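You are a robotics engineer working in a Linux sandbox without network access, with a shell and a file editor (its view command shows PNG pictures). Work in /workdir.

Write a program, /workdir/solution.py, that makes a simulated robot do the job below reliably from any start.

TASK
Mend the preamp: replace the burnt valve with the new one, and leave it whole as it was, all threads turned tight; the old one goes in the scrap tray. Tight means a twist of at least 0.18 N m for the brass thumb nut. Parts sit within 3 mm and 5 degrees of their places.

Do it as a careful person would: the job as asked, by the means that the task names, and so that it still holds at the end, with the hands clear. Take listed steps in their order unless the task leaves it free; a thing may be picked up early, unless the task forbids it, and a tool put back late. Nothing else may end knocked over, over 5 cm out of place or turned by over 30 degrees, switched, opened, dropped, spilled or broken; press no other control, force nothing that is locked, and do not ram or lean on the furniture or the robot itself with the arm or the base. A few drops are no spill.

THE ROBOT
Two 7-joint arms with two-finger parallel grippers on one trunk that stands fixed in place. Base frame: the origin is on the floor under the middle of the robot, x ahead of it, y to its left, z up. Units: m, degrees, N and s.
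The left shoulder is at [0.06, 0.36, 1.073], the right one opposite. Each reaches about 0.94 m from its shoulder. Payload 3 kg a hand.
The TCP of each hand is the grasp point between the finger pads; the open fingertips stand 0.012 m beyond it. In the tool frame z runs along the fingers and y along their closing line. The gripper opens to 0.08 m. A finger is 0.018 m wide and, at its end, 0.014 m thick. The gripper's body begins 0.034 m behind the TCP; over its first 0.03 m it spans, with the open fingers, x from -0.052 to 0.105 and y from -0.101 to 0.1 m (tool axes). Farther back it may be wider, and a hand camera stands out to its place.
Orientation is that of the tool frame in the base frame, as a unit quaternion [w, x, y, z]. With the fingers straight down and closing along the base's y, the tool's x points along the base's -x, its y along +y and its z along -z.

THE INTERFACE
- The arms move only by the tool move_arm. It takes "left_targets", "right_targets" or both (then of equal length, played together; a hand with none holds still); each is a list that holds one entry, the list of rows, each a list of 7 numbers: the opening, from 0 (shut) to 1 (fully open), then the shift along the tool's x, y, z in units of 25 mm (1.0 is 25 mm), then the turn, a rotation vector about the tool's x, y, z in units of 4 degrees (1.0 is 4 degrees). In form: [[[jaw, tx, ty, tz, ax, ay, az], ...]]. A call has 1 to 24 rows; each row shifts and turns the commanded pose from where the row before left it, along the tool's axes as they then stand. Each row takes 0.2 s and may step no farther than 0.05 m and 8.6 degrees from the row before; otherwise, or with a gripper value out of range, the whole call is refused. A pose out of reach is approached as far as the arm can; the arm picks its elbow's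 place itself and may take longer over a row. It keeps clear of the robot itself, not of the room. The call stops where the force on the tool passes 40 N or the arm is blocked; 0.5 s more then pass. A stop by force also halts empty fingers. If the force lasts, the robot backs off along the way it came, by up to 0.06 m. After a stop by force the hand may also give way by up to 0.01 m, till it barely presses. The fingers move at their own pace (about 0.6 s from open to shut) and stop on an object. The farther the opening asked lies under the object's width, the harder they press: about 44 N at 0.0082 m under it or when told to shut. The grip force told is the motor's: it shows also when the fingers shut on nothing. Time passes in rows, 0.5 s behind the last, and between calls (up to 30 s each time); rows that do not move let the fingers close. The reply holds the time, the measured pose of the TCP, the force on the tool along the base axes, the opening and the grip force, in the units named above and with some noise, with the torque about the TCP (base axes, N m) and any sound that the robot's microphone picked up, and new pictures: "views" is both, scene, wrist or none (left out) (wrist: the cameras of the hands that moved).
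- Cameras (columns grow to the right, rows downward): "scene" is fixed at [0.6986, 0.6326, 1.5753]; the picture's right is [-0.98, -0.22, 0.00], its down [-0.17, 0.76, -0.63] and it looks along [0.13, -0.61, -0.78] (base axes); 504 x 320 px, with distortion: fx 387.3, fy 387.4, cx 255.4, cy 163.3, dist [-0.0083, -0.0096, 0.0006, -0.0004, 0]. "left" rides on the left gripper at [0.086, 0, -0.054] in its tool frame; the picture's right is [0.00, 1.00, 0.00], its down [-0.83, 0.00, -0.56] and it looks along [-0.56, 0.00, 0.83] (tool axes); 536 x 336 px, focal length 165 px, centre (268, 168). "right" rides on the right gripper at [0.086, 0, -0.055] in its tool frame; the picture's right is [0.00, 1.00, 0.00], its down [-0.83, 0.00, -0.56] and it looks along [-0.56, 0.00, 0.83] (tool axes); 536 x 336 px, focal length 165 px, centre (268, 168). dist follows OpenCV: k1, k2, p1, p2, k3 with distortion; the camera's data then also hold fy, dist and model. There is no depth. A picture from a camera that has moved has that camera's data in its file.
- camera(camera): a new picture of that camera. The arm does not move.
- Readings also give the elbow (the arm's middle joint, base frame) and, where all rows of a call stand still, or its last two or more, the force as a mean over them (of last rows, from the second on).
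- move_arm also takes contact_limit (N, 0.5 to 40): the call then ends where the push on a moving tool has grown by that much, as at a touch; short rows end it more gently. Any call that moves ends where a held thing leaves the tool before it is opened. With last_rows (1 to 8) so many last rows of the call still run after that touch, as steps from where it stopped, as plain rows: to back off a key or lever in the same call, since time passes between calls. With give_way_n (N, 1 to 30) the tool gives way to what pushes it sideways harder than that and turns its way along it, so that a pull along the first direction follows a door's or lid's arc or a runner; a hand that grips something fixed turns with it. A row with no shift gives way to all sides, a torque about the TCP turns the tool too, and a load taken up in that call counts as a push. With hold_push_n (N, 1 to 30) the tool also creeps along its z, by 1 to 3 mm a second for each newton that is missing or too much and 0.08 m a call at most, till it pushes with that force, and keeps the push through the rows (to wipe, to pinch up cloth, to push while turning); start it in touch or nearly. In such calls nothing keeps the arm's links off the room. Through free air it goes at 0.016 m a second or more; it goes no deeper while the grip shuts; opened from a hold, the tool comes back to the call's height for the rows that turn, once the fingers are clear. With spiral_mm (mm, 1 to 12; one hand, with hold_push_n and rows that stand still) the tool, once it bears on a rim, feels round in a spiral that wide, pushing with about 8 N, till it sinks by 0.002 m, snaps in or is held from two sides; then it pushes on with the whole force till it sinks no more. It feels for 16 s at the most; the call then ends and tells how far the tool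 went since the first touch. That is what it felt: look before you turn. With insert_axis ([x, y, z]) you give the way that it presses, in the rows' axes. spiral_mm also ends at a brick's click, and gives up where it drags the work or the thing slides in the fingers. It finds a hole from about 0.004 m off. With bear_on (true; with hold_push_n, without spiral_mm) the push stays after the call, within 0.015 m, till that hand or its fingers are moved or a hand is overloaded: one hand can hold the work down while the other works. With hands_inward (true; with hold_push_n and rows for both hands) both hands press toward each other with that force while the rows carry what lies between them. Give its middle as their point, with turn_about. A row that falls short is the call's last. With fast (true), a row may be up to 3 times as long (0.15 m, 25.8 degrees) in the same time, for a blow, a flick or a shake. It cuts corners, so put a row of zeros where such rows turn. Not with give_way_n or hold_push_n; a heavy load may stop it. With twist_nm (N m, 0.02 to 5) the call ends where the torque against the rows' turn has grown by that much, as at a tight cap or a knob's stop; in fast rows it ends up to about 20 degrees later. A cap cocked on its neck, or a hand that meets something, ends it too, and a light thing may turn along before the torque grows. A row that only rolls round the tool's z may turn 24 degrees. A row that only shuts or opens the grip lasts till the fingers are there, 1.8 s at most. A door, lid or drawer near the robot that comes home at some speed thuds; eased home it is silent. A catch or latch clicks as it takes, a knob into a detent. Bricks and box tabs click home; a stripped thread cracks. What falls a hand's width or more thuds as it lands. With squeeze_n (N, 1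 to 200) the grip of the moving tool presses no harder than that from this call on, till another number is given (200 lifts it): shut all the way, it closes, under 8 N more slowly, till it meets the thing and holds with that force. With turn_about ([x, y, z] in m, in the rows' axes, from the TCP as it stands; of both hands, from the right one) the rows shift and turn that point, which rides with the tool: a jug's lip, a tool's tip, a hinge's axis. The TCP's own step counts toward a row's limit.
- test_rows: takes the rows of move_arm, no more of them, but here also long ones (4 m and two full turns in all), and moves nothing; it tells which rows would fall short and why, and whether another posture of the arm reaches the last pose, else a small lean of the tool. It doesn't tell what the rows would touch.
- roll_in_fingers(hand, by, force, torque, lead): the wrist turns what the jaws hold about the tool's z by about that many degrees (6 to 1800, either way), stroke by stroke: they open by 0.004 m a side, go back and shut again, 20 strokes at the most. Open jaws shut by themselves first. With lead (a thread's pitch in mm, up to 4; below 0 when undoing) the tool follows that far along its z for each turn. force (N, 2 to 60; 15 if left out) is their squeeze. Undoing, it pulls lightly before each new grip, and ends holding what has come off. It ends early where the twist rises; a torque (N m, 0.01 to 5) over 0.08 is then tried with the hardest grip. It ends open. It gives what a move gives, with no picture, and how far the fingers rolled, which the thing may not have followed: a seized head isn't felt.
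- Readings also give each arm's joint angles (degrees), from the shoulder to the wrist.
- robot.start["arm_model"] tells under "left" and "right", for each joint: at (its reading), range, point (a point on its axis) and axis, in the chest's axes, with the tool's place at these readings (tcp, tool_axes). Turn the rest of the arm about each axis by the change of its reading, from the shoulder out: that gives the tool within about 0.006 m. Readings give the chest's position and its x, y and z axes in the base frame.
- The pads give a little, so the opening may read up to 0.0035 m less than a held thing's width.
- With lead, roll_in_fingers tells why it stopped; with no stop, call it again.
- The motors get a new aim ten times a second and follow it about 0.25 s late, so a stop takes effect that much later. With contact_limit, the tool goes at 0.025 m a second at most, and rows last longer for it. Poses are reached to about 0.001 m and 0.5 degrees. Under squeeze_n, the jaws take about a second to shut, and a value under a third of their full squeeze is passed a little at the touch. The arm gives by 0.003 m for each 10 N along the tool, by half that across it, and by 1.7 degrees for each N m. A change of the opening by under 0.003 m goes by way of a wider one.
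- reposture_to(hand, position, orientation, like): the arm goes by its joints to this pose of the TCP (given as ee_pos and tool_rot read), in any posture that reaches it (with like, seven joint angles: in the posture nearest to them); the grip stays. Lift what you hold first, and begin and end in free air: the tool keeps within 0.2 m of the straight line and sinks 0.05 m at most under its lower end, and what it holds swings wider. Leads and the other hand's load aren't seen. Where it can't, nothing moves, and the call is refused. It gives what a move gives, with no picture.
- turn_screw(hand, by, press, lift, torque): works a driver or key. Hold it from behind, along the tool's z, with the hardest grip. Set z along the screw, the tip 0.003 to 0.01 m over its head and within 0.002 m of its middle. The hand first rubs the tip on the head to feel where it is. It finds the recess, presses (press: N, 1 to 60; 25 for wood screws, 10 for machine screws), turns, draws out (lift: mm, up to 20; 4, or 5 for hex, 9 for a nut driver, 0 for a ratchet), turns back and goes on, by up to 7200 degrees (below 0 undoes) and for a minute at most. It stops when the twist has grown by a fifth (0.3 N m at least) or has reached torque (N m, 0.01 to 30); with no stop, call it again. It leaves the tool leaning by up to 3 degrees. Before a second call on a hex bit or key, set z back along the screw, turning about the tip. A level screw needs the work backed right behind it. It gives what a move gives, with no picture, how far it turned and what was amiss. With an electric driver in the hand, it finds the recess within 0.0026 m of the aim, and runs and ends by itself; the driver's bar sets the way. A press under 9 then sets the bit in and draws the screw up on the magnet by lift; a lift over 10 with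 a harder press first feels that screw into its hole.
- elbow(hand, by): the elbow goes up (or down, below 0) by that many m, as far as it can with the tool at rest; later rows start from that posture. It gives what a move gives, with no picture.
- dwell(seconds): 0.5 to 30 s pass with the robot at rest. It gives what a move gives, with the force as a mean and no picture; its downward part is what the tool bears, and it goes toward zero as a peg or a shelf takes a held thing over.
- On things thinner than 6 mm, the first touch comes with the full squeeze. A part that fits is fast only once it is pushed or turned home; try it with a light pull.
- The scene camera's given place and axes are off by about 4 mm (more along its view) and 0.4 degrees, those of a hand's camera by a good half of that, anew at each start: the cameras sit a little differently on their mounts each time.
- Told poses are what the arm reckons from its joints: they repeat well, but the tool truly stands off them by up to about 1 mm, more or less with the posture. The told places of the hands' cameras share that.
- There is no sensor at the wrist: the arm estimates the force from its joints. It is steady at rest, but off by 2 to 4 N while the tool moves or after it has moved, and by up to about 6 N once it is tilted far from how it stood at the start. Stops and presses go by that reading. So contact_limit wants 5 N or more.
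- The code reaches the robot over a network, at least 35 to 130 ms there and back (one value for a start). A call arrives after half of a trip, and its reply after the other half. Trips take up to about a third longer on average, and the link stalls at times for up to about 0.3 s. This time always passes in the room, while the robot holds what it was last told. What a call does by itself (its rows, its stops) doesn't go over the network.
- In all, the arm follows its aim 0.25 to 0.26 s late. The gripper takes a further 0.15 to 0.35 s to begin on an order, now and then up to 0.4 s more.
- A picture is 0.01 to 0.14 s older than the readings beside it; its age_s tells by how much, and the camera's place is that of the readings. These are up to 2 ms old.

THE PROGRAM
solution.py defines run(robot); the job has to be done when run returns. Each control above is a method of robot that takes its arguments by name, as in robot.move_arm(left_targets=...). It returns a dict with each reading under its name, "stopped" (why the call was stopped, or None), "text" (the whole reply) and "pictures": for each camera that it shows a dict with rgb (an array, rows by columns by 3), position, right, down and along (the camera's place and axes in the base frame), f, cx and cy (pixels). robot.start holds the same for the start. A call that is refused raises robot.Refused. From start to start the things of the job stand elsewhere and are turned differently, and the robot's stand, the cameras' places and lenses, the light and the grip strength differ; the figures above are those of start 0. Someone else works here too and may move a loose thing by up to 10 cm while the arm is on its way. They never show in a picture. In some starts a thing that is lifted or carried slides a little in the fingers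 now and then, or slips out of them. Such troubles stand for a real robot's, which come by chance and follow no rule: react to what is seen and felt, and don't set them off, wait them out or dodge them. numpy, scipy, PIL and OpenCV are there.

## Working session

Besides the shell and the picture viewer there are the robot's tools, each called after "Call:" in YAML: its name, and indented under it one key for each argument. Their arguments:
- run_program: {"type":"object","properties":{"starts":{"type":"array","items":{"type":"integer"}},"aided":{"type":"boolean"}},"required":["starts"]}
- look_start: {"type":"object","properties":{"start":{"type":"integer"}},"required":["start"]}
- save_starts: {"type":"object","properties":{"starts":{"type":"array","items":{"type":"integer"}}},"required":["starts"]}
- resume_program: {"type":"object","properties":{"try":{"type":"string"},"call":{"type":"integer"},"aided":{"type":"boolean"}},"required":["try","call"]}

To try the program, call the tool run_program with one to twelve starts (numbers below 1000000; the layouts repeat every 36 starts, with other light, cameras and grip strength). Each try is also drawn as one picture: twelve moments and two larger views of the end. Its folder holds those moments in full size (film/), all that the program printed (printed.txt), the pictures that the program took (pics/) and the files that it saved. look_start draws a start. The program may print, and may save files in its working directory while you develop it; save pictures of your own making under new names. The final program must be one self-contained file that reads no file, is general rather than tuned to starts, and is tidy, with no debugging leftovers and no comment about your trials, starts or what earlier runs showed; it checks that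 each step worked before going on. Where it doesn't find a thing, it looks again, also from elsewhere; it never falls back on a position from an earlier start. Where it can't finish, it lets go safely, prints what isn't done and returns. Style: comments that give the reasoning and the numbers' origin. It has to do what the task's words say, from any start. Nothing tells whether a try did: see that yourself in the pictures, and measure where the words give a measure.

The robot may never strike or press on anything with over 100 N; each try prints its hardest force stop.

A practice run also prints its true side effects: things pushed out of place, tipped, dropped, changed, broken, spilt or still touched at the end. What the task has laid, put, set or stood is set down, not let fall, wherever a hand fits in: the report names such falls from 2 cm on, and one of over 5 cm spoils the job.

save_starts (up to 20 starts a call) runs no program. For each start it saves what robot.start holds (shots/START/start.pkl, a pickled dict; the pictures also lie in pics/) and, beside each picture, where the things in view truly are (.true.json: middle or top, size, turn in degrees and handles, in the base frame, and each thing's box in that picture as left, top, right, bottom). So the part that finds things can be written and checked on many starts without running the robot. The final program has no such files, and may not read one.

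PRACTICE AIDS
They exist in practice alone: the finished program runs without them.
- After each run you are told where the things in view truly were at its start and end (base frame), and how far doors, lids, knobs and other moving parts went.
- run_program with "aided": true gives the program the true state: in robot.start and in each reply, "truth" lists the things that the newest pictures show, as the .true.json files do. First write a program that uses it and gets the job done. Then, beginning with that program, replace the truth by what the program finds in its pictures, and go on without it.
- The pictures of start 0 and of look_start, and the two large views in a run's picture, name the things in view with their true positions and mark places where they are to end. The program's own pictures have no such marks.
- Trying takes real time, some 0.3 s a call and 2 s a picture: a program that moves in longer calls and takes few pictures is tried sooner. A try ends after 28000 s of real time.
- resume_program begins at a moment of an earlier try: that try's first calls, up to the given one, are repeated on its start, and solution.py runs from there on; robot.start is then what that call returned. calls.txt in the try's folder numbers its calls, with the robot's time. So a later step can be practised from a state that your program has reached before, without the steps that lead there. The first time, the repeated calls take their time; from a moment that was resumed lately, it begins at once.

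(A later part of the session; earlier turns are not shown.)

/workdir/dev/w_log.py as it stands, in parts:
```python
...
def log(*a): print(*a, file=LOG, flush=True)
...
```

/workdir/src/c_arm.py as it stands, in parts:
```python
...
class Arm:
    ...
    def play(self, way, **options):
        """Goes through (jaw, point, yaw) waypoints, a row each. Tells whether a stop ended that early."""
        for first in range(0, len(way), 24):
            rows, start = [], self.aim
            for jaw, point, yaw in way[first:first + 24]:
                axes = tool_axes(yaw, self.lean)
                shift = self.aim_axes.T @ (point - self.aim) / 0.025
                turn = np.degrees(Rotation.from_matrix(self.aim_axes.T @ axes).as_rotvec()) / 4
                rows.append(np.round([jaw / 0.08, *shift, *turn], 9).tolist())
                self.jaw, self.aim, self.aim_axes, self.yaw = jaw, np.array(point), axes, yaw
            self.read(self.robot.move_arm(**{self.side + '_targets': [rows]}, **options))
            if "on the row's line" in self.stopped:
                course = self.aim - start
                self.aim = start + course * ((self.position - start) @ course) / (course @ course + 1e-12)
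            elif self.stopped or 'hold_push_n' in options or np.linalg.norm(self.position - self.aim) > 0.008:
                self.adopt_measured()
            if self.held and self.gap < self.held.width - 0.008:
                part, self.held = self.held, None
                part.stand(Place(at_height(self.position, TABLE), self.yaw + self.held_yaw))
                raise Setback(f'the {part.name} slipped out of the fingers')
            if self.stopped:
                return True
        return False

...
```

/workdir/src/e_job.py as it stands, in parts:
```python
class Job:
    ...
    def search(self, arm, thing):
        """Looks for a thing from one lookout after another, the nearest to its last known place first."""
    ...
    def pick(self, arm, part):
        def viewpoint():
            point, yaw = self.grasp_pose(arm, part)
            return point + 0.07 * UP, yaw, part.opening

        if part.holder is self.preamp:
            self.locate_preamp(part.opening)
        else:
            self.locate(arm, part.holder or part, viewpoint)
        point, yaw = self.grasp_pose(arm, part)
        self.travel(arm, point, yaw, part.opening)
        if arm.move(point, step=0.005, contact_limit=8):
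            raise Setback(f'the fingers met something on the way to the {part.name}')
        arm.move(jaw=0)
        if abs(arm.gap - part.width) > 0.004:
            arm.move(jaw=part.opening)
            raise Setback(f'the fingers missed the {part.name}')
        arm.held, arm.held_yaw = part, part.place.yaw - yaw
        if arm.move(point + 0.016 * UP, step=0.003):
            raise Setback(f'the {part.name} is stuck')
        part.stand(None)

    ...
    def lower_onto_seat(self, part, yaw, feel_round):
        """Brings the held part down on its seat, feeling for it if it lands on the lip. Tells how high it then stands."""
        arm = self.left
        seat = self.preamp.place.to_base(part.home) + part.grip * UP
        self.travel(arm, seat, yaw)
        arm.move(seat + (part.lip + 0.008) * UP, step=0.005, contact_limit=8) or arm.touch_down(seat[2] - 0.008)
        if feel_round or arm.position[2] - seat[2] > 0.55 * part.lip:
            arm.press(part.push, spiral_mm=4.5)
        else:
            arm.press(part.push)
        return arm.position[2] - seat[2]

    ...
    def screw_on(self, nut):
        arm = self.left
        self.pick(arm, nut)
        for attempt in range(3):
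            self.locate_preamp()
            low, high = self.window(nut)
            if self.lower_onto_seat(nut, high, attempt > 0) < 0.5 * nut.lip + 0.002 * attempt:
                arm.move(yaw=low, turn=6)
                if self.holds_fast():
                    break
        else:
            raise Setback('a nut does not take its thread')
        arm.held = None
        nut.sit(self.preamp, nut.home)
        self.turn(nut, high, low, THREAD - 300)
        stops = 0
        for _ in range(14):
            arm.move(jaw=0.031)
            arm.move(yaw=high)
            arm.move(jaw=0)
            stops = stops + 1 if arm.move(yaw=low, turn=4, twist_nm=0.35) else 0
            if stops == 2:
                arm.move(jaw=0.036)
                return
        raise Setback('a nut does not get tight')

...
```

Call:
run_program:
  starts: [3,14,17,18,19,20,22,33]
  aided: true

```text
start 3: the program ran to its end; ended at 928 s after 335 calls; force stops 0; side effects: none; picture: runs/021_start3/film.png
truly, at the start (base frame, m): preamp middle [0.791, 0.095, 0.777], turned -111.0 degrees; valve cage middle [0.767, 0.126, 0.811], turned -111.0 degrees; new valve middle [0.805, 0.347, 0.75], turned -104.0 degrees; valve shield can middle [0.767, 0.126, 0.807], turned -111.0 degrees; brass thumb nut middle [0.79, 0.188, 0.787], turned -111.0 degrees; brass thumb nut middle [0.743, 0.065, 0.787], turned -111.0 degrees; scrap tray top [0.822, -0.145, 0.724], turned -91.0 degrees; scrap tray middle [0.822, -0.145, 0.734], turned -91.0 degrees; preamp level knob middle [0.685, 0.048, 0.747], turned to 83.0 degrees (shut 0.0, open 300.0)
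truly, at the end (base frame, m): preamp middle [0.786, 0.097, 0.777], turned -111.0 degrees; valve cage middle [0.762, 0.128, 0.811], turned -111.0 degrees; valve shield can middle [0.761, 0.127, 0.807], turned -111.0 degrees; brass thumb nut middle [0.784, 0.189, 0.787], turned -90.0 degrees; brass thumb nut middle [0.738, 0.066, 0.787], turned -98.0 degrees; burnt valve middle [0.822, -0.145, 0.749], turned -120.0 degrees; scrap tray top [0.822, -0.145, 0.724], turned -91.0 degrees; spare valve tray middle [0.805, 0.346, 0.729], turned -104.0 degrees; preamp gain knob middle [0.711, 0.133, 0.747], turned to 47.0 degrees (shut 0.0, open 300.0); preamp bass knob middle [0.695, 0.091, 0.747], turned to 65.0 degrees (shut 0.0, open 300.0)
truly, parts that move: preamp level knob turns from 0 (shut) to 300 (open) degrees: 83 at the start, 83 to 83 on the way, 83 at the end; preamp gain knob turns from 0 (shut) to 300 (open) degrees: 47 at the start, 47 to 47 on the way, 47 at the end; preamp bass knob turns from 0 (shut) to 300 (open) degrees: 65 at the start, 65 to 65 on the way, 65 at the end
The preamp is mended.
t 927.4 calls 335

start 14: the program ran to its end; ended at 1124 s after 469 calls; force stops 2, the hardest at 40 N; side effects: none; picture: runs/021_start14/film.png
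truly, at the start (base frame, m): preamp middle [0.81, 0.103, 0.777], turned -70.0 degrees; valve cage middle [0.771, 0.11, 0.811], turned -70.0 degrees; new valve middle [0.799, 0.343, 0.75], turned -73.0 degrees; valve shield can middle [0.771, 0.11, 0.807], turned -70.0 degrees; brass thumb nut middle [0.749, 0.172, 0.787], turned -70.0 degrees; brass thumb nut middle [0.794, 0.048, 0.787], turned -70.0 degrees; scrap tray top [0.8, -0.131, 0.724], turned -82.0 degrees; preamp level knob middle [0.761, -0.002, 0.747], turned to 83.0 degrees (shut 0.0, open 300.0); scrap tray middle [0.8, -0.131, 0.734], turned -82.0 degrees; preamp bass knob middle [0.746, 0.04, 0.747], turned to 65.0 degrees (shut 0.0, open 300.0); spare valve tray middle [0.799, 0.343, 0.729], turned -73.0 degrees
truly, at the end (base frame, m): preamp middle [0.801, 0.103, 0.777], turned -71.0 degrees; valve cage middle [0.762, 0.111, 0.811], turned -71.0 degrees; valve shield can middle [0.762, 0.111, 0.807], turned -71.0 degrees; brass thumb nut middle [0.74, 0.173, 0.787], turned -53.0 degrees; brass thumb nut middle [0.62, 0.324, 0.728], turned -67.0 degrees; burnt valve middle [0.801, -0.13, 0.749], turned -90.0 degrees; scrap tray top [0.8, -0.131, 0.724], turned -82.0 degrees; spare valve tray middle [0.799, 0.343, 0.729], turned -73.0 degrees; preamp gain knob middle [0.721, 0.083, 0.747], turned to 47.0 degrees (shut 0.0, open 300.0)
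truly, parts that move: preamp level knob turns from 0 (shut) to 300 (open) degrees: 83 at the start, 83 to 83 on the way, 83 at the end; preamp bass knob turns from 0 (shut) to 300 (open) degrees: 65 at the start, 65 to 65 on the way, 65 at the end; preamp gain knob turns from 0 (shut) to 300 (open) degrees: 47 at the start, 47 to 47 on the way, 47 at the end
take off the left nut: the left hand met something on its way
screw on the right nut: the brass thumb nut slipped out of the fingers
screw on the right nut: a nut does not take its thread
screw on the right nut: a nut does not take its thread
screw on the right nut: a nut does not take its thread
Not done: screw on the right nut
t 1123.7 calls 469

start 17: the program ran to its end; ended at 733 s after 284 calls; force stops 1, the hardest at 40 N; side effects: none; picture: runs/021_start17/film.png
truly, at the start (base frame, m): preamp middle [0.797, 0.092, 0.777], turned -101.0 degrees; valve cage middle [0.767, 0.118, 0.811], turned -101.0 degrees; new valve middle [0.822, 0.336, 0.75], turned -81.0 degrees; valve shield can middle [0.767, 0.118, 0.807], turned -101.0 degrees; brass thumb nut middle [0.78, 0.183, 0.787], turned -101.0 degrees; brass thumb nut middle [0.755, 0.053, 0.787], turned -101.0 degrees; scrap tray top [0.806, -0.148, 0.724], turned -69.0 degrees; preamp level knob middle [0.701, 0.026, 0.747], turned to 83.0 degrees (shut 0.0, open 300.0); scrap tray middle [0.806, -0.148, 0.734], turned -69.0 degrees; preamp gain knob middle [0.718, 0.115, 0.747], turned to 47.0 degrees (shut 0.0, open 300.0); preamp bass knob middle [0.709, 0.071, 0.747], turned to 65.0 degrees (shut 0.0, open 300.0); spare valve tray middle [0.822, 0.336, 0.729], turned -81.0 degrees
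truly, at the end (base frame, m): preamp middle [0.787, 0.095, 0.777], turned -101.0 degrees; valve cage middle [0.758, 0.12, 0.811], turned -101.0 degrees; valve shield can middle [0.758, 0.121, 0.807], turned -101.0 degrees; brass thumb nut middle [0.77, 0.186, 0.787], turned -71.0 degrees; brass thumb nut middle [0.778, 0.061, 0.784], turned 114.0 degrees; burnt valve middle [0.807, -0.148, 0.749], turned -90.0 degrees; scrap tray top [0.806, -0.148, 0.724], turned -69.0 degrees; spare valve tray middle [0.822, 0.336, 0.729], turned -81.0 degrees; preamp gain knob middle [0.708, 0.118, 0.747], turned to 47.0 degrees (shut 0.0, open 300.0); preamp bass knob middle [0.7, 0.074, 0.747], turned to 65.0 degrees (shut 0.0, open 300.0)
truly, parts that move: preamp level knob turns from 0 (shut) to 300 (open) degrees: 83 at the start, 83 to 83 on the way, 83 at the end; preamp gain knob turns from 0 (shut) to 300 (open) degrees: 47 at the start, 47 to 47 on the way, 47 at the end; preamp bass knob turns from 0 (shut) to 300 (open) degrees: 65 at the start, 65 to 65 on the way, 65 at the end
take off the right nut: the brass thumb nut slipped out of the fingers
MOVED preamp [0.7635 0.1179 0.776 ] -> [0.7594 0.1209 0.776 ] t384.3
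screw on the right nut: there is no room for the left hand
screw on the right nut: there is no room for the left hand
screw on the right nut: there is no room for the left hand
screw on the right nut: there is no room for the left hand
Not done: screw on the right nut
t 732.5 calls 284

start 18: the program ran to its end; ended at 1008 s after 374 calls; force stops 0; side effects: none; picture: runs/021_start18/film.png
truly, at the start (base frame, m): preamp middle [0.789, 0.104, 0.777], turned -94.0 degrees; valve cage middle [0.756, 0.126, 0.811], turned -94.0 degrees; new valve middle [0.815, 0.328, 0.75], turned -72.0 degrees; valve shield can middle [0.756, 0.126, 0.807], turned -94.0 degrees; brass thumb nut middle [0.761, 0.192, 0.787], turned -94.0 degrees; brass thumb nut middle [0.751, 0.061, 0.787], turned -94.0 degrees; scrap tray top [0.827, -0.161, 0.724], turned -81.0 degrees; preamp level knob middle [0.701, 0.028, 0.747], turned to 83.0 degrees (shut 0.0, open 300.0); preamp bass knob middle [0.704, 0.073, 0.747], turned to 65.0 degrees (shut 0.0, open 300.0); preamp gain knob middle [0.707, 0.117, 0.747], turned to 47.0 degrees (shut 0.0, open 300.0); scrap tray middle [0.827, -0.161, 0.734], turned -81.0 degrees
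truly, at the end (base frame, m): preamp middle [0.782, 0.106, 0.777], turned -93.0 degrees; valve cage middle [0.75, 0.128, 0.811], turned -94.0 degrees; valve shield can middle [0.75, 0.128, 0.807], turned -93.0 degrees; brass thumb nut middle [0.754, 0.194, 0.787], turned -77.0 degrees; brass thumb nut middle [0.746, 0.062, 0.787], turned 95.0 degrees; burnt valve middle [0.827, -0.162, 0.749], turned -89.0 degrees; scrap tray top [0.827, -0.161, 0.724], turned -81.0 degrees; spare valve tray middle [0.815, 0.328, 0.729], turned -72.0 degrees; preamp gain knob middle [0.701, 0.119, 0.747], turned to 47.0 degrees (shut 0.0, open 300.0); preamp bass knob middle [0.698, 0.074, 0.747], turned to 65.0 degrees (shut 0.0, open 300.0)
truly, parts that move: preamp level knob turns from 0 (shut) to 300 (open) degrees: 83 at the start, 83 to 83 on the way, 83 at the end; preamp bass knob turns from 0 (shut) to 300 (open) degrees: 65 at the start, 65 to 65 on the way, 65 at the end; preamp gain knob turns from 0 (shut) to 300 (open) degrees: 47 at the start, 47 to 47 on the way, 47 at the end
The preamp is mended.
t 1007.9 calls 374

start 19: the program ran to its end; ended at 1019 s after 435 calls; force stops 0; side effects: none; picture: runs/021_start19/film.png
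truly, at the start (base frame, m): preamp middle [0.809, 0.096, 0.777], turned -83.0 degrees; valve cage middle [0.773, 0.112, 0.811], turned -83.0 degrees; new valve middle [0.825, 0.318, 0.75], turned -71.0 degrees; valve shield can middle [0.773, 0.112, 0.807], turned -83.0 degrees; brass thumb nut middle [0.765, 0.177, 0.787], turned -83.0 degrees; brass thumb nut middle [0.781, 0.046, 0.787], turned -83.0 degrees; scrap tray top [0.825, -0.185, 0.724], turned -111.0 degrees; preamp level knob middle [0.737, 0.005, 0.747], turned to 83.0 degrees (shut 0.0, open 300.0); scrap tray middle [0.825, -0.185, 0.734], turned -111.0 degrees; preamp bass knob middle [0.732, 0.049, 0.747], turned to 65.0 degrees (shut 0.0, open 300.0); preamp gain knob middle [0.726, 0.094, 0.747], turned to 47.0 degrees (shut 0.0, open 300.0)
truly, at the end (base frame, m): preamp middle [0.788, 0.101, 0.777], turned -86.0 degrees; valve cage middle [0.752, 0.117, 0.811], turned -86.0 degrees; valve shield can middle [0.753, 0.118, 0.808], turned -85.0 degrees; brass thumb nut middle [0.621, 0.276, 0.728], turned -99.0 degrees; brass thumb nut middle [0.614, 0.376, 0.728], turned -157.0 degrees; burnt valve middle [0.826, -0.185, 0.749], turned -90.0 degrees; scrap tray top [0.825, -0.185, 0.724], turned -111.0 degrees; spare valve tray middle [0.824, 0.317, 0.729], turned -71.0 degrees; preamp gain knob middle [0.706, 0.102, 0.747], turned to 47.0 degrees (shut 0.0, open 300.0)
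truly, parts that move: preamp level knob turns from 0 (shut) to 300 (open) degrees: 83 at the start, 83 to 83 on the way, 83 at the end; preamp bass knob turns from 0 (shut) to 300 (open) degrees: 65 at the start, 65 to 65 on the way, 65 at the end; preamp gain knob turns from 0 (shut) to 300 (open) degrees: 47 at the start, 47 to 47 on the way, 47 at the end
MOVED preamp [0.7738 0.1118 0.776 ] -> [0.766 0.113 0.776] t208.7
MOVED preamp [0.766 0.113 0.776] -> [0.7537 0.1186 0.776 ] t440.5
screw on the left nut: a nut does not take its thread
screw on the left nut: a nut does not take its thread
screw on the left nut: a nut does not take its thread
screw on the left nut: a nut does not take its thread
Not done: screw on the left nut; screw on the right nut
t 1018.4 calls 435

start 20: the program ran to its end; ended at 992 s after 438 calls; force stops 2, the hardest at 40 N; side effects: none; picture: runs/021_start20/film.png
truly, at the start (base frame, m): preamp middle [0.81, 0.09, 0.777], turned -77.0 degrees; valve cage middle [0.772, 0.102, 0.811], turned -77.0 degrees; new valve middle [0.82, 0.355, 0.75], turned -92.0 degrees; valve shield can middle [0.772, 0.102, 0.807], turned -77.0 degrees; brass thumb nut middle [0.758, 0.166, 0.787], turned -77.0 degrees; brass thumb nut middle [0.787, 0.038, 0.787], turned -77.0 degrees; scrap tray top [0.795, -0.18, 0.724], turned -80.0 degrees; preamp level knob middle [0.748, -0.009, 0.747], turned to 83.0 degrees (shut 0.0, open 300.0); preamp bass knob middle [0.738, 0.035, 0.747], turned to 65.0 degrees (shut 0.0, open 300.0); preamp gain knob middle [0.728, 0.079, 0.747], turned to 47.0 degrees (shut 0.0, open 300.0); scrap tray middle [0.795, -0.18, 0.734], turned -80.0 degrees
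truly, at the end (base frame, m): preamp middle [0.791, 0.093, 0.777], turned -80.0 degrees; valve cage middle [0.754, 0.107, 0.811], turned -80.0 degrees; valve shield can middle [0.754, 0.107, 0.807], turned -80.0 degrees; brass thumb nut middle [0.62, 0.276, 0.728], turned 23.0 degrees; brass thumb nut middle [0.617, 0.376, 0.728], turned -158.0 degrees; burnt valve middle [0.795, -0.18, 0.749], turned -90.0 degrees; scrap tray top [0.795, -0.18, 0.724], turned -80.0 degrees; spare valve tray middle [0.82, 0.356, 0.729], turned -92.0 degrees; preamp gain knob middle [0.708, 0.087, 0.747], turned to 47.0 degrees (shut 0.0, open 300.0)
truly, parts that move: preamp level knob turns from 0 (shut) to 300 (open) degrees: 83 at the start, 83 to 83 on the way, 83 at the end; preamp bass knob turns from 0 (shut) to 300 (open) degrees: 65 at the start, 65 to 65 on the way, 65 at the end; preamp gain knob turns from 0 (shut) to 300 (open) degrees: 47 at the start, 47 to 47 on the way, 47 at the end
MOVED preamp [0.7733 0.1021 0.776 ] -> [0.7669 0.1028 0.776 ] t196.5
take off the right nut: the left hand met something on its way
MOVED preamp [0.7669 0.1028 0.776 ] -> [0.755 0.107 0.776] t454.1
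screw on the left nut: a nut does not take its thread
screw on the left nut: a nut does not take its thread
screw on the left nut: a nut does not take its thread
screw on the left nut: a nut does not take its thread
Not done: screw on the left nut; screw on the right nut
t 991.9 calls 438

start 22: the program ran to its end; ended at 893 s after 339 calls; force stops 0; side effects: none; picture: runs/021_start22/film.png
truly, at the start (base frame, m): preamp middle [0.815, 0.098, 0.777], turned -111.0 degrees; valve cage middle [0.79, 0.129, 0.811], turned -111.0 degrees; new valve middle [0.798, 0.331, 0.75], turned -90.0 degrees; valve shield can middle [0.79, 0.129, 0.807], turned -111.0 degrees; brass thumb nut middle [0.814, 0.191, 0.787], turned -111.0 degrees; brass thumb nut middle [0.767, 0.068, 0.787], turned -111.0 degrees; scrap tray top [0.818, -0.168, 0.724], turned -81.0 degrees; scrap tray middle [0.818, -0.168, 0.734], turned -81.0 degrees; preamp level knob middle [0.709, 0.05, 0.747], turned to 83.0 degrees (shut 0.0, open 300.0); preamp gain knob middle [0.741, 0.135, 0.747], turned to 47.0 degrees (shut 0.0, open 300.0); preamp bass knob middle [0.725, 0.093, 0.747], turned to 65.0 degrees (shut 0.0, open 300.0)
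truly, at the end (base frame, m): preamp middle [0.807, 0.102, 0.777], turned -111.0 degrees; valve cage middle [0.783, 0.132, 0.811], turned -110.0 degrees; valve shield can middle [0.782, 0.133, 0.807], turned -111.0 degrees; brass thumb nut middle [0.806, 0.195, 0.787], turned -83.0 degrees; brass thumb nut middle [0.759, 0.071, 0.787], turned -89.0 degrees; burnt valve middle [0.818, -0.17, 0.749], turned -90.0 degrees; scrap tray top [0.818, -0.168, 0.724], turned -81.0 degrees; spare valve tray middle [0.798, 0.331, 0.729], turned -90.0 degrees; preamp gain knob middle [0.733, 0.139, 0.747], turned to 47.0 degrees (shut 0.0, open 300.0); preamp bass knob middle [0.717, 0.096, 0.747], turned to 65.0 degrees (shut 0.0, open 300.0)
truly, parts that move: preamp level knob turns from 0 (shut) to 300 (open) degrees: 83 at the start, 83 to 83 on the way, 83 at the end; preamp gain knob turns from 0 (shut) to 300 (open) degrees: 47 at the start, 47 to 47 on the way, 47 at the end; preamp bass knob turns from 0 (shut) to 300 (open) degrees: 65 at the start, 65 to 65 on the way, 65 at the end
MOVED brass thumb nut [0.6199 0.375  0.72  ] -> [0.608 0.358 0.72 ] t707.6
MOVED brass thumb nut [0.608 0.358 0.72 ] -> [0.573 0.307 0.72 ] t708.4
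The preamp is mended.
t 892.5 calls 339

start 33: the program ran to its end; ended at 488 s after 169 calls; force stops 1, the hardest at 40 N; side effects: none; picture: runs/021_start33/film.png
truly, at the start (base frame, m): preamp middle [0.783, 0.085, 0.777], turned -74.0 degrees; valve cage middle [0.745, 0.096, 0.811], turned -74.0 degrees; new valve middle [0.808, 0.322, 0.75], turned -81.0 degrees; valve shield can middle [0.745, 0.096, 0.807], turned -74.0 degrees; brass thumb nut middle [0.727, 0.159, 0.787], turned -74.0 degrees; brass thumb nut middle [0.763, 0.032, 0.787], turned -74.0 degrees; scrap tray top [0.803, -0.145, 0.724], turned -102.0 degrees; preamp gain knob middle [0.702, 0.071, 0.747], turned to 47.0 degrees (shut 0.0, open 300.0); preamp level knob middle [0.726, -0.016, 0.747], turned to 83.0 degrees (shut 0.0, open 300.0)
truly, at the end (base frame, m): preamp middle [0.778, 0.086, 0.777], turned -76.0 degrees; valve cage middle [0.741, 0.096, 0.811], turned -77.0 degrees; new valve middle [0.808, 0.322, 0.75], turned -81.0 degrees; valve shield can middle [0.741, 0.097, 0.807], turned -76.0 degrees; brass thumb nut middle [0.619, 0.325, 0.728], turned 23.0 degrees; brass thumb nut middle [0.694, 0.351, 0.728], turned -68.0 degrees; scrap tray top [0.803, -0.145, 0.724], turned -102.0 degrees; spare valve tray middle [0.808, 0.322, 0.729], turned -81.0 degrees; preamp gain knob middle [0.697, 0.073, 0.747], turned to 47.0 degrees (shut 0.0, open 300.0)
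truly, parts that move: preamp gain knob turns from 0 (shut) to 300 (open) degrees: 47 at the start, 47 to 47 on the way, 47 at the end; preamp level knob turns from 0 (shut) to 300 (open) degrees: 83 at the start, 83 to 83 on the way, 83 at the end; preamp bass knob turns from 0 (shut) to 300 (open) degrees: 65 at the start, 65 to 65 on the way, 65 at the end
take off the right nut: the left hand met something on its way
take off the cage: the valve cage slipped out of the fingers
take off the shield can: the fingers met something on the way to the valve shield can
take off the shield can: the fingers met something on the way to the valve shield can
take off the shield can: the fingers met something on the way to the valve shield can
take off the shield can: the fingers met something on the way to the valve shield can
Not done: take off the shield can; pull the burnt valve; put the burnt valve in the scrap tray; fit the new valve; fit the shield can; fit the cage; screw on the left nut; screw on the right nut
t 487.4 calls 169
```

```bash
cd /workdir; cat > dev/lg.sh <<'EOF'
#!/bin/bash
# lg.sh run from to [names regex for TRUE lines]
awk -v a=$2 -v b=$3 '($1=="=="&&on)||($1+0>=a&&$1+0<=b){print; on=1} $1+0>b{exit}' /workdir/runs/$1/log.txt | python3 -c "
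import sys,re
pat=sys.argv[1]
for l in sys.stdin:
    l=l.strip()
    if ' TRUE ' in l:
        w=l.split(); l=' '.join(w[:2]+[x for x in w[2:] if re.search(pat,x)])
    l=re.sub(r'stopped in row (\d+) of (\d+)[^:]*: ',r'STOP\1/\2 ',l); l=l.replace('the force on the tool changed by as much as was asked','touch').split('; the commanded')[0]
    l=l.replace(\"'contact_limit'\",'cl').replace(\"'hold_push_n'\",'hp').replace(\"'spiral_mm'\",'sp').replace(\"'twist_nm'\",'tw').replace(', ',',').replace('0.','.').replace('  ',' ')
    print(l[:190])
" "${4:-.}"
EOF
chmod +x dev/lg.sh; grep "^==" runs/021_start20/log.txt | head -5; dev/lg.sh 021_start20 13 62 'nut|pre'
```

```text
== find the preamp and the trays 0 0
== take off the left nut 16 18.9
== take off the right nut 62 193.0
== recover
== take off the cage 129 450.3
13 t16 l n13 [.7732 .1029 .9398] y-77.1 g.08 F[-.4,-1.9,.9] Tz.0
14 TRUE preamp[.81,.09,.777]y-77.0t0 thumbnut[.758,.166,.787]y-77.0t0 thumbnut[.787,.038,.787]y-77.0t0 preamleafl[1.18,.093,.853]y-91.0t0
15 t19 l n9 [.7732 .1026 .9401] y-137.2 g.08 F[-.1,-1.1,.2] Tz.02
16 TRUE preamp[.81,.09,.777]y-77.0t0 thumbnut[.758,.166,.787]y-77.0t0 thumbnut[.787,.038,.787]y-77.0t0 preamleafl[1.18,.093,.853]y-91.0t0
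== take off the left nut 16 18.9
17 t24 l n22 [.7733 .103 .9002] y13.1 g.0363 F[-.1,-1.6,-.5] Tz.0
18 TRUE preamp[.81,.09,.777]y-77.0t0 thumbnut[.758,.166,.787]y-77.0t0 thumbnut[.787,.038,.787]y-77.0t0 preamleafl[1.18,.093,.853]y-91.0t0
19 t29 l n18 [.7592 .1673 .8792] y-107.2 g.0363 F[.4,-.7,-.4] Tz-.09
20 t32 l n15 {cl: 8} [.7583 .1666 .8037] y-107.1 g.0363 F[-.6,-.7,.1] Tz-.06
21 t33 l n1 [.7583 .1667 .8039] y-107.1 g.0363 F[-.5,-.5,.2] Tz-.03
22 t34 l n1 [.7576 .1671 .8041] y-107.0 g.0243 F[-3.1,.1,.4] Tz-.04
23 t36 l n1 [.7576 .1671 .804 ] y-107.0 g.0334 F[-.2,-.9,-.2] Tz-.07
24 t38 l n9 [.7576 .1673 .8039] y-47.0 g.0334 F[-.5,-.8,-.4] Tz-.04
25 t39 l n1 [.7571 .1667 .804 ] y-47.2 g.0245 F[-2.4,-2.3,.5] Tz-.08
26 t40 l n1 [.7577 .1677 .8041] y-47.1 g.0325 F[-1.0,-.9,.0] Tz-.09
27 t42 l n9 [.7568 .1676 .8037] y-107.2 g.0325 F[.8,-.8,1.0] Tz-.11
28 t44 l n1 [.7571 .1675 .8037] y-107.2 g.0245 F[2.0,-1.3,.8] Tz.02
29 t45 l n1 [.7563 .168 .8037] y-107.2 g.0325 F[.6,-1.4,.9] Tz.06
30 t47 l n9 [.7568 .168 .8042] y-46.8 g.0325 F[.8,-.5,-.4] Tz-.06
31 t48 l n1 [.7566 .1672 .803 ] y-46.9 g.0245 F[-.3,-1.8,-.3] Tz-.03
32 t49 l n1 [.7568 .1677 .8042] y-46.9 g.0334 F[1.0,-1.0,-.3] Tz-.01
33 t52 l n9 [.7567 .167 .8033] y-107.1 g.0334 F[-.6,-2.3,-.2] Tz-.09
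34 t53 l n1 [.7571 .1671 .8032] y-107.0 g.0238 F[1.7,-3.2,-.2] Tz-.1
35 t56 l n15 [.7565 .1669 .8034] y-47.1 g.0232 F[-2.4,-2.7,-.7] Tz-.13
36 t63 l n18 [.7558 .1671 .8041] y-46.8 g.0243 F[-5.9,-2.2,3.7] Tz-.07
37 t70 l n18 [.7551 .1675 .8036] y-46.8 g.0247 F[-5.6,-1.4,.9] Tz-.04
38 t77 l n18 [.7546 .1677 .8042] y-46.7 g.0232 F[-5.5,-1.0,3.3] Tz-.08
39 t84 l n18 [.7542 .1676 .8037] y-46.7 g.0245 F[-4.4,-2.4,2.2] Tz.04
40 t91 l n18 [.7542 .1676 .804 ] y-46.7 g.0247 F[-4.7,-.6,2.5] Tz.12
41 t98 l n18 [.7538 .1673 .804 ] y-46.7 g.0232 F[-1.1,-3.5,-.7] Tz-.04
42 t105 l n18 [.7525 .168 .8037] y-46.7 g.0245 F[-6.5,-1.6,1.9] Tz.05
43 t112 l n18 [.7521 .1678 .8041] y-46.8 g.0247 F[-4.5,-1.7,-.4] Tz-.01
44 t118 l n18 [.7517 .1672 .8036] y-46.9 g.0234 F[-7.5,.1,2.3] Tz-.08
45 t125 l n18 [.7506 .1682 .8045] y-47.0 g.0245 F[-8.9,-.1,3.2] Tz-.08
46 t132 l n18 [.7508 .1674 .8037] y-46.6 g.0249 F[-5.5,-.2,1.1] Tz.05
47 t139 l n18 [.7496 .1682 .8038] y-47.2 g.0234 F[-7.8,-.6,1.8] Tz.01
48 t147 l n18 [.7493 .1677 .804 ] y-46.7 g.0249 F[-4.3,-2.0,1.5] Tz-.05
49 t154 l n18 [.749 .1677 .8041] y-46.7 g.0249 F[-5.4,-1.4,1.3] Tz-.05
50 t161 l n18 [.7481 .1675 .804 ] y-46.5 g.0234 F[-5.1,-.3,.1] Tz.07
51 t168 l n18 [.7476 .1677 .8042] y-46.7 g.0249 F[-4.9,-2.0,.5] Tz-.02
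52 t175 l n18 [.7473 .1674 .8041] y-46.9 g.0249 F[-5.8,-2.7,.8] Tz-.05
53 t182 l n18 [.7471 .1674 .8037] y-46.7 g.0234 F[-5.0,-1.1,1.7] Tz-.05
54 t183 l n5 {cl: 5} [.7479 .1688 .8083] y-46.9 g.0234 F[-.4,-1.2,-.4] Tz-.07
55 t184 l n3 [.7482 .1682 .8078] y-47.1 g.0234 F[-3.3,-.4,6.8] Tz-.04
56 t185 l n2 [.7479 .1683 .8586] y-47.0 g.0234 F[.3,-.6,-1.0] Tz-.09
57 t187 l n7 [.6192 .2758 .8596] y-.0 g.0234 F[.2,-1.5,-.7] Tz.02
58 t189 l n4 [.6197 .2757 .7539] y-.1 g.0234 F[.3,-2.1,-.6] Tz.07
59 t190 l n1 [.6195 .2759 .7506] y-.1 g.0234 F[.3,-1.9,-.8] Tz.08
60 t192 l n12 {cl: 5} [.6196 .2758 .7388] y-.1 g.0234 F[-.6,-.5,.4] Tz-.05 stopped in row 8 (left hand): touch
61 t193 l n1 [.6196 .2758 .7387] y-.1 g.0503 F[-.3,-.6,.2] Tz-.06
62 TRUE preamp[.804,.092,.777]y-75.0t0 thumbnut[.622,.276,.728]y23.0t0 thumbnut[.783,.039,.787]y-75.0t0
== take off the right nut 62 193.0
```

```bash
cd /workdir && for r in 14 17 20 33; do echo "#### $r"; n=$(grep -n "40 N\|passed" runs/021_start$r/log.txt | head -1); echo "$n" | cut -c1-260; k=$(echo "$n" | awk '{print $2}'); dev/lg.sh 021_start$r $((k-4)) $((k+5)) 'nut|preamp\['; done; cat runs/021_start17/printed.txt | head -3
```

```text
#### 14
58:  56 t177 l n2  [0.7431 0.1713 0.8118] y-39.9 g0.0235 F[1.3, -0.8, 1.9] Tz-0.27 stopped in row 2 (left hand): the force on the tool passed its limit at 40 N (the readings are from after the  
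52 t167 l n18 [.746 .1723 .8035] y-4.0 g.0249 F[2.6,-2.0,1.0] Tz-.14
53 t174 l n18 [.7459 .1725 .8036] y-39.9 g.0234 F[2.0,-.6,-.1] Tz-.1
54 t175 l n5 {cl: 5} [.7458 .1725 .8089] y-4.0 g.0234 F[.6,-.8,-1.3] Tz-.23
55 t176 l n3 [.7458 .1724 .8036] y-4.0 g.0234 F[-.3,-.5,.5] Tz-.18
56 t177 l n2 [.7431 .1713 .8118] y-39.9 g.0235 F[1.3,-.8,1.9] Tz-.27 stopped in row 2 (left hand): the force on the tool passed its limit at 40 N (the readings are from after the
== recover
57 TRUE preamp[.807,.104,.777]y-69.0t0 thumbnut[.743,.17,.799]y-17.0t2 thumbnut[.792,.049,.787]y-69.0t0
58 t178 l n2 [.7426 .1704 .8572] y-4.0 g.0234 F[.1,.0,-.3] Tz-.3
59 t180 l n6 [.6198 .2749 .8578] y-.2 g.0234 F[.2,-.7,-1.8] Tz-.13
60 t182 l n4 [.6192 .2757 .752 ] y-.3 g.0234 F[.7,-1.1,.1] Tz-.12
61 t182 l n1 [.6196 .2757 .7491] y-.3 g.0234 F[1.0,-.7,-.3] Tz.03
#### 17
112:  109 t378 l n3  [0.7469 0.0565 0.8156] y104.7 g0.0 F[-0.9, 0.2, 2.0] Tz-0.04 stopped in row 3 (left hand): the force on the tool passed its limit at 40 N (the readings are from after the  
105 t367 l n18 [.7501 .0544 .803 ] y105.1 g.0244 F[1.1,2.3,.7] Tz-.2
106 t374 l n18 [.7502 .0545 .8032] y105.0 g.0248 F[1.0,3.0,-1.6] Tz.06
107 t375 l n5 {cl: 5} [.7501 .0548 .8082] y105.0 g.0248 F[2.3,3.8,-.9] Tz.01
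108 t377 l n3 [.7501 .055 .8034] y105.0 g.0248 F[.5,3.5,2.1] Tz.09
109 t378 l n3 [.7469 .0565 .8156] y104.7 g.0 F[-.9,.2,2.0] Tz-.04 stopped in row 3 (left hand): the force on the tool passed its limit at 40 N (the readings are from after the
== recover
110 TRUE preamp[.788,.095,.777]y-101.0t0 thumbnut[.62,.274,.728]y23.0t0 thumbnut[.778,.061,.784]y113.0t180
111 t379 l n1 [.7466 .0574 .8141] y104.8 g.008 F[-.3,1.2,-.1] Tz-.04
== take off the cage 111 379.1
112 t380 l n2 [.7464 .0571 .8763] y104.8 g.008 F[1.2,2.6,.3] Tz.13
113 t384 l n17 [.7632 .1185 .899 ] y-8.9 g.0796 F[-.5,3.6,1.0] Tz.07
114 TRUE preamp[.788,.095,.777]y-101.0t0 thumbnut[.62,.274,.728]y23.0t0 thumbnut[.778,.061,.784]y113.0t180
#### 20
124:  121 t440 l n3  [0.7667 0.0448 0.8125] y105.1 g0.0234 F[-1.3, -0.8, 0.9] Tz-0.07 stopped in row 3 (left hand): the force on the tool passed its limit at 40 N (the readings are from after the  
117 t429 l n14 [.7698 .043 .8044] y105.2 g.0249 F[-6.0,1.4,3.3] Tz.09
118 t436 l n14 [.7696 .0432 .8043] y105.2 g.0236 F[-4.3,1.0,.8] Tz-.01
119 t438 l n5 {cl: 5} [.7696 .0432 .8076] y105.1 g.0236 F[.1,-.7,-.5] Tz-.02
120 t439 l n3 [.769 .0436 .8047] y105.1 g.0236 F[-1.7,.1,2.4] Tz-.08
121 t440 l n3 [.7667 .0448 .8125] y105.1 g.0234 F[-1.3,-.8,.9] Tz-.07 stopped in row 3 (left hand): the force on the tool passed its limit at 40 N (the readings are from after the
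== recover
122 TRUE preamp[.791,.093,.777]y-8.0t0 thumbnut[.622,.276,.728]y23.0t0 thumbnut[.767,.042,.799]y-52.0t2
123 t441 l n2 [.7668 .0454 .8774] y105.1 g.0234 F[.1,-1.4,-.6] Tz-.02
124 t445 l n16 [.6201 .3748 .8786] y.2 g.0234 F[.0,-.7,-1.2] Tz-.06
125 t446 l n4 [.6191 .3754 .753 ] y-.2 g.0234 F[-1.2,-1.2,.5] Tz-.01
126 t447 l n1 [.6192 .3754 .7496] y-.1 g.0234 F[-.2,-1.0,.4] Tz-.04
#### 33
126:  123 t435 l n3  [0.7577 0.0316 0.8114] y104.5 g0.0233 F[-0.4, -0.2, -1.1] Tz0.09 stopped in row 3 (left hand): the force on the tool passed its limit at 40 N (the readings are from after the  
119 t426 l n14 [.761 .0302 .8032] y105.1 g.0233 F[-.2,1.1,-2.1] Tz.1
120 t431 l n14 [.7609 .0302 .8032] y105.1 g.0244 F[.8,1.6,-1.4] Tz.06
121 t433 l n5 {cl: 5} [.7609 .0301 .8088] y105.0 g.0244 F[-.7,.9,-3.3] Tz.17
122 t434 l n3 [.761 .0305 .8032] y105.0 g.0233 F[-.5,.8,-.1] Tz.19
123 t435 l n3 [.7577 .0316 .8114] y104.5 g.0233 F[-.4,-.2,-1.1] Tz.09 stopped in row 3 (left hand): the force on the tool passed its limit at 40 N (the readings are from after the
== recover
124 TRUE preamp[.778,.086,.777]y-76.0t0 thumbnut[.619,.325,.728]y23.0t0 thumbnut[.757,.033,.798]y36.0t2
125 t436 l n2 [.7576 .0329 .8772] y104.7 g.0233 F[-.2,1.0,-1.7] Tz.05
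126 t440 l n15 [.694 .3501 .8777] y.5 g.0233 F[.4,-.1,-2.3] Tz.12
127 t441 l n4 [.6939 .35  .7516] y.5 g.0233 F[1.0,-.5,-.4] Tz.12
128 t442 l n1 [.6934 .3503 .7478] y.1 g.0233 F[.1,.0,-.2] Tz.14
take off the right nut: the brass thumb nut slipped out of the fingers
MOVED preamp [0.7635 0.1179 0.776 ] -> [0.7594 0.1209 0.776 ] t384.3
screw on the right nut: there is no room for the left hand
```

```bash
cd /workdir && for r in 19 20; do k=$(grep "== screw on the left" runs/021_start$r/log.txt | awk '{print $7}'); echo "### $r"; dev/lg.sh 021_start$r $((k-9)) $((k+28)) 'nut|preamp\[|cage' | sed -e 's/ Tz[-.0-9]*//'; done
```

```text
### 19
229 t584 l n6 [.621 .1273 .7778] y-.1 g.0536 F[-.7,1.1,-1.8]
230 t585 l n4 [.6207 .127 .8928] y-.1 g.0536 F[.4,-.2,-1.3]
231 t587 l n4 [.7555 .1194 .8964] y4.0 g.0536 F[-1.4,-1.2,-.7]
232 TRUE preamp[.788,.101,.777]y-86.0t0 valvecage[.754,.119,.889]y-86.0t0 thumbnut[.622,.276,.728]y-95.0t0 thumbnut[.614,.376,.728]y-157.0t0
233 t587 l n1 [.7552 .119 .8921] y4.0 g.0536 F[-.9,.0,.5]
234 t590 l n11 {cl: 8} [.7547 .1194 .8383] y4.0 g.0536 F[1.0,-.1,.7]
235 t593 l n15 {cl: 5} [.755 .1189 .8179] y4.0 g.0536 F[.8,-.2,1.8] stopped in row 14 (left hand): touch
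236 t594 l n2 {hp: 6} [.755 .1189 .8178] y4.0 g.0536 F[-.6,.5,5.6]
237 t596 l n1 [.7549 .1192 .8158] y4.0 g.0796 F[.4,-.6,1.5]
238 TRUE preamp[.788,.101,.777]y-86.0t0 valvecage[.754,.119,.811]y-86.0t0 thumbnut[.622,.276,.728]y-95.0t0
== screw on the left nut 238 596.0
239 t597 l n2 [.7548 .1189 .8761] y4.0 g.0796 F[-.1,.8,-.8]
240 t600 l n6 [.6209 .2756 .8762] y.2 g.0496 F[-.4,.6,1.2]
241 t601 l n2 [.6195 .276 .8059] y.2 g.0496 F[.3,.1,1.2]
242 TRUE preamp[.788,.101,.777]y-86.0t0 valvecage[.754,.119,.811]y-86.0t0 thumbnut[.622,.276,.728]y-95.0t0 thumbnut[.614,.376,.728]y-157.0t0
243 t602 l n2 [.6217 .2763 .7672] y.2 g.0496 F[-1.0,1.0,1.1]
244 t604 l n6 {cl: 8} [.6218 .2759 .7365] y.2 g.0496 F[.6,1.2,2.2]
245 t605 l n1 [.6218 .2759 .7363] y.2 g.0252 F[.5,1.0,1.8]
246 t607 l n6 [.6212 .2758 .7524] y.2 g.0252 F[-.3,.9,-.2]
247 t608 l n4 [.6207 .2762 .877 ] y.2 g.0252 F[-.2,-.4,-.5]
248 t610 l n6 [.7534 .1187 .8988] y4.1 g.0252 F[-.5,1.4,-.3]
249 TRUE preamp[.788,.101,.777]y-86.0t0 valvecage[.754,.119,.811]y-86.0t0 thumbnut[.754,.119,.89]y-92.0t0 thumbnut[.614,.376,.728]y-157.0t0
250 t613 l n9 [.7376 .1892 .8776] y-55.9 g.0252 F[1.4,.1,.0]
251 t614 l n2 [.7378 .1893 .831 ] y-55.8 g.0252 F[1.3,1.3,.9]
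252 t615 l n4 {cl: 8} [.7377 .1894 .8138] y-55.8 g.0252 F[-1.1,1.0,2.1]
253 t617 l n10 {cl: 5} [.7379 .1892 .8024] y-55.8 g.0252 F[.1,.8,2.3] stopped in row 9 (left hand): touch
254 t618 l n2 {hp: 5} [.7378 .1886 .8021] y-55.9 g.0252 F[.6,-1.1,3.2]
255 t621 l n11 [.738 .1895 .8029] y-116.1 g.0252 F[-1.0,2.0,6.9]
256 t622 l n5 {cl: 5} [.7371 .1893 .8048] y-116.1 g.0252 F[-.1,1.3,-.5]
257 t624 l n3 [.7377 .1893 .8029] y-116.1 g.0252 F[-.9,2.0,4.4]
258 t625 l n3 [.738 .1887 .8773] y-116.1 g.0252 F[.3,1.0,-.7]
259 t629 l n18 [.7536 .119 .8987] y3.8 g.0252 F[-.8,2.1,-.1]
260 TRUE preamp[.788,.101,.777]y-86.0t0 valvecage[.752,.119,.811]y-86.0t0 thumbnut[.754,.119,.89]y-92.0t0 thumbnut[.614,.376,.728]y-157.0t0
261 t632 l n9 [.7384 .1886 .8782] y-55.9 g.0252 F[.0,-1.4,.4]
262 t633 l n2 [.7381 .1894 .8315] y-55.7 g.0252 F[-1.4,.5,.8]
263 t634 l n4 {cl: 8} [.7374 .1896 .8145] y-55.7 g.0252 F[-.8,1.4,1.7]
264 t636 l n10 {cl: 5} [.7381 .1897 .8027] y-55.8 g.0252 F[-.3,1.2,.8] stopped in row 9 (left hand): touch
265 t653 l n2 {hp: 5,sp: 4.5} [.737 .1876 .8022] y-56.5 g.0252 F[1.5,2.5,5.1]
266 t656 l n10 [.7371 .1854 .8029] y-116.2 g.0252 F[2.2,.1,6.1]
### 20
232 t601 l n6 [.6182 .1265 .7805] y.0 g.0538 F[-.8,-1.3,-1.8]
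233 t603 l n4 [.6175 .1264 .8945] y-.1 g.0538 F[-.2,-1.8,-.9]
234 t604 l n4 [.7562 .1069 .9005] y1.0 g.0538 F[.0,-1.0,-1.7]
235 TRUE preamp[.791,.093,.777]y-8.0t0 valvecage[.756,.107,.892]y-8.0t0 thumbnut[.622,.276,.728]y23.0t0 thumbnut[.617,.376,.728]y-158.0t0
236 t605 l n1 [.7554 .1073 .895 ] y9.9 g.0538 F[.2,-1.4,-1.3]
237 t608 l n11 {cl: 8} [.7552 .107 .8415] y9.9 g.0538 F[-.3,-1.0,-.3]
238 t610 l n15 {cl: 5} [.7552 .1071 .8325] y9.9 g.0538 F[-.9,.3,.6] stopped in row 8 (left hand): touch
239 t614 l n2 {hp: 6,sp: 4.5} [.7546 .1069 .8201] y9.6 g.0538 F[-.7,-2.2,.2] stopped in row 2 (left hand): it sank and bears again,or is held from two sides
240 t615 l n1 [.7546 .1069 .8202] y9.6 g.0798 F[-.6,-1.9,.5]
241 TRUE preamp[.791,.093,.777]y-8.0t0 valvecage[.755,.107,.811]y-8.0t0 thumbnut[.622,.276,.728]y23.0t0 thumbnut[.617,.376,.728]y-158.0t0
== screw on the left nut 241 615.4
242 t616 l n2 [.7545 .1071 .8775] y9.6 g.0798 F[.1,.4,.1]
243 t618 l n7 [.6195 .2762 .8775] y.2 g.0498 F[-.5,-1.5,.4]
244 t620 l n2 [.6194 .2756 .808 ] y.2 g.0498 F[-.4,-1.2,-.2]
245 TRUE preamp[.791,.093,.777]y-8.0t0 valvecage[.755,.107,.811]y-8.0t0 thumbnut[.622,.276,.728]y23.0t0 thumbnut[.617,.376,.728]y-158.0t0
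246 t620 l n2 [.6219 .2759 .7681] y.3 g.0498 F[-.8,-.7,.9]
247 t622 l n6 {cl: 8} [.6216 .2762 .7377] y.2 g.0498 F[.1,-1.4,.6]
248 t624 l n1 [.6215 .2762 .7375] y.2 g.0236 F[.0,-1.1,.4]
249 t626 l n6 [.6214 .276 .7533] y.2 g.0236 F[-.2,-1.0,-1.3]
250 t627 l n4 [.6213 .2765 .8784] y.2 g.0236 F[.0,-.8,-.9]
251 t629 l n7 [.7543 .1073 .9001] y1.0 g.0236 F[-.9,.3,.0]
252 TRUE preamp[.791,.093,.777]y-8.0t0 valvecage[.755,.107,.811]y-8.0t0 thumbnut[.754,.106,.89]y32.0t0 thumbnut[.617,.376,.728]y-158.0t0
253 t632 l n9 [.7332 .1744 .8792] y-49.8 g.0236 F[.3,-1.3,-.5]
254 t633 l n2 [.7333 .1747 .8321] y-49.7 g.0236 F[-.3,-.8,.3]
255 t634 l n4 {cl: 8} [.7333 .1741 .8151] y-49.7 g.0236 F[-.6,-.9,.8]
256 t637 l n10 {cl: 5} [.7332 .1742 .8009] y-49.7 g.0236 F[-.5,-.3,.1] stopped in row 10 (left hand): touch
257 t638 l n2 {hp: 5} [.7332 .1741 .8008] y-49.8 g.0236 F[-3.2,-1.5,4.2]
258 t640 l n11 [.7338 .1761 .8016] y-11.0 g.0236 F[.1,1.2,7.4]
259 t642 l n5 {cl: 5} [.7329 .1752 .8028] y-11.2 g.0236 F[.7,-.9,-.4]
260 t643 l n3 [.7334 .1749 .8011] y-11.2 g.0236 F[-2.3,.0,5.0]
261 t644 l n3 [.7331 .1756 .8765] y-11.2 g.0236 F[.2,.0,-2.0]
262 t648 l n18 [.7547 .1081 .8975] y9.8 g.0236 F[.4,-.3,-.6]
263 TRUE preamp[.791,.093,.777]y-8.0t0 valvecage[.755,.107,.811]y-8.0t0 thumbnut[.754,.108,.887]y32.0t0 thumbnut[.617,.376,.728]y-158.0t0
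264 t651 l n9 [.7336 .1752 .8779] y-49.9 g.0236 F[-.9,-.7,1.0]
265 t652 l n2 [.7336 .1756 .831 ] y-49.9 g.0236 F[-1.3,-.9,.0]
266 t653 l n4 {cl: 8} [.7332 .1758 .8128] y-49.9 g.0236 F[-.7,-1.7,.8]
267 t656 l n10 {cl: 5} [.7334 .1753 .8008] y-5.1 g.0236 F[.1,-.8,.3] stopped in row 9 (left hand): touch
268 t673 l n2 {hp: 5,sp: 4.5} [.728 .1815 .8004] y-53.2 g.0236 F[-1.3,-2.6,4.5]
269 t676 l n10 [.7287 .1826 .8012] y-109.7 g.0236 F[1.8,-1.5,5.1]
```

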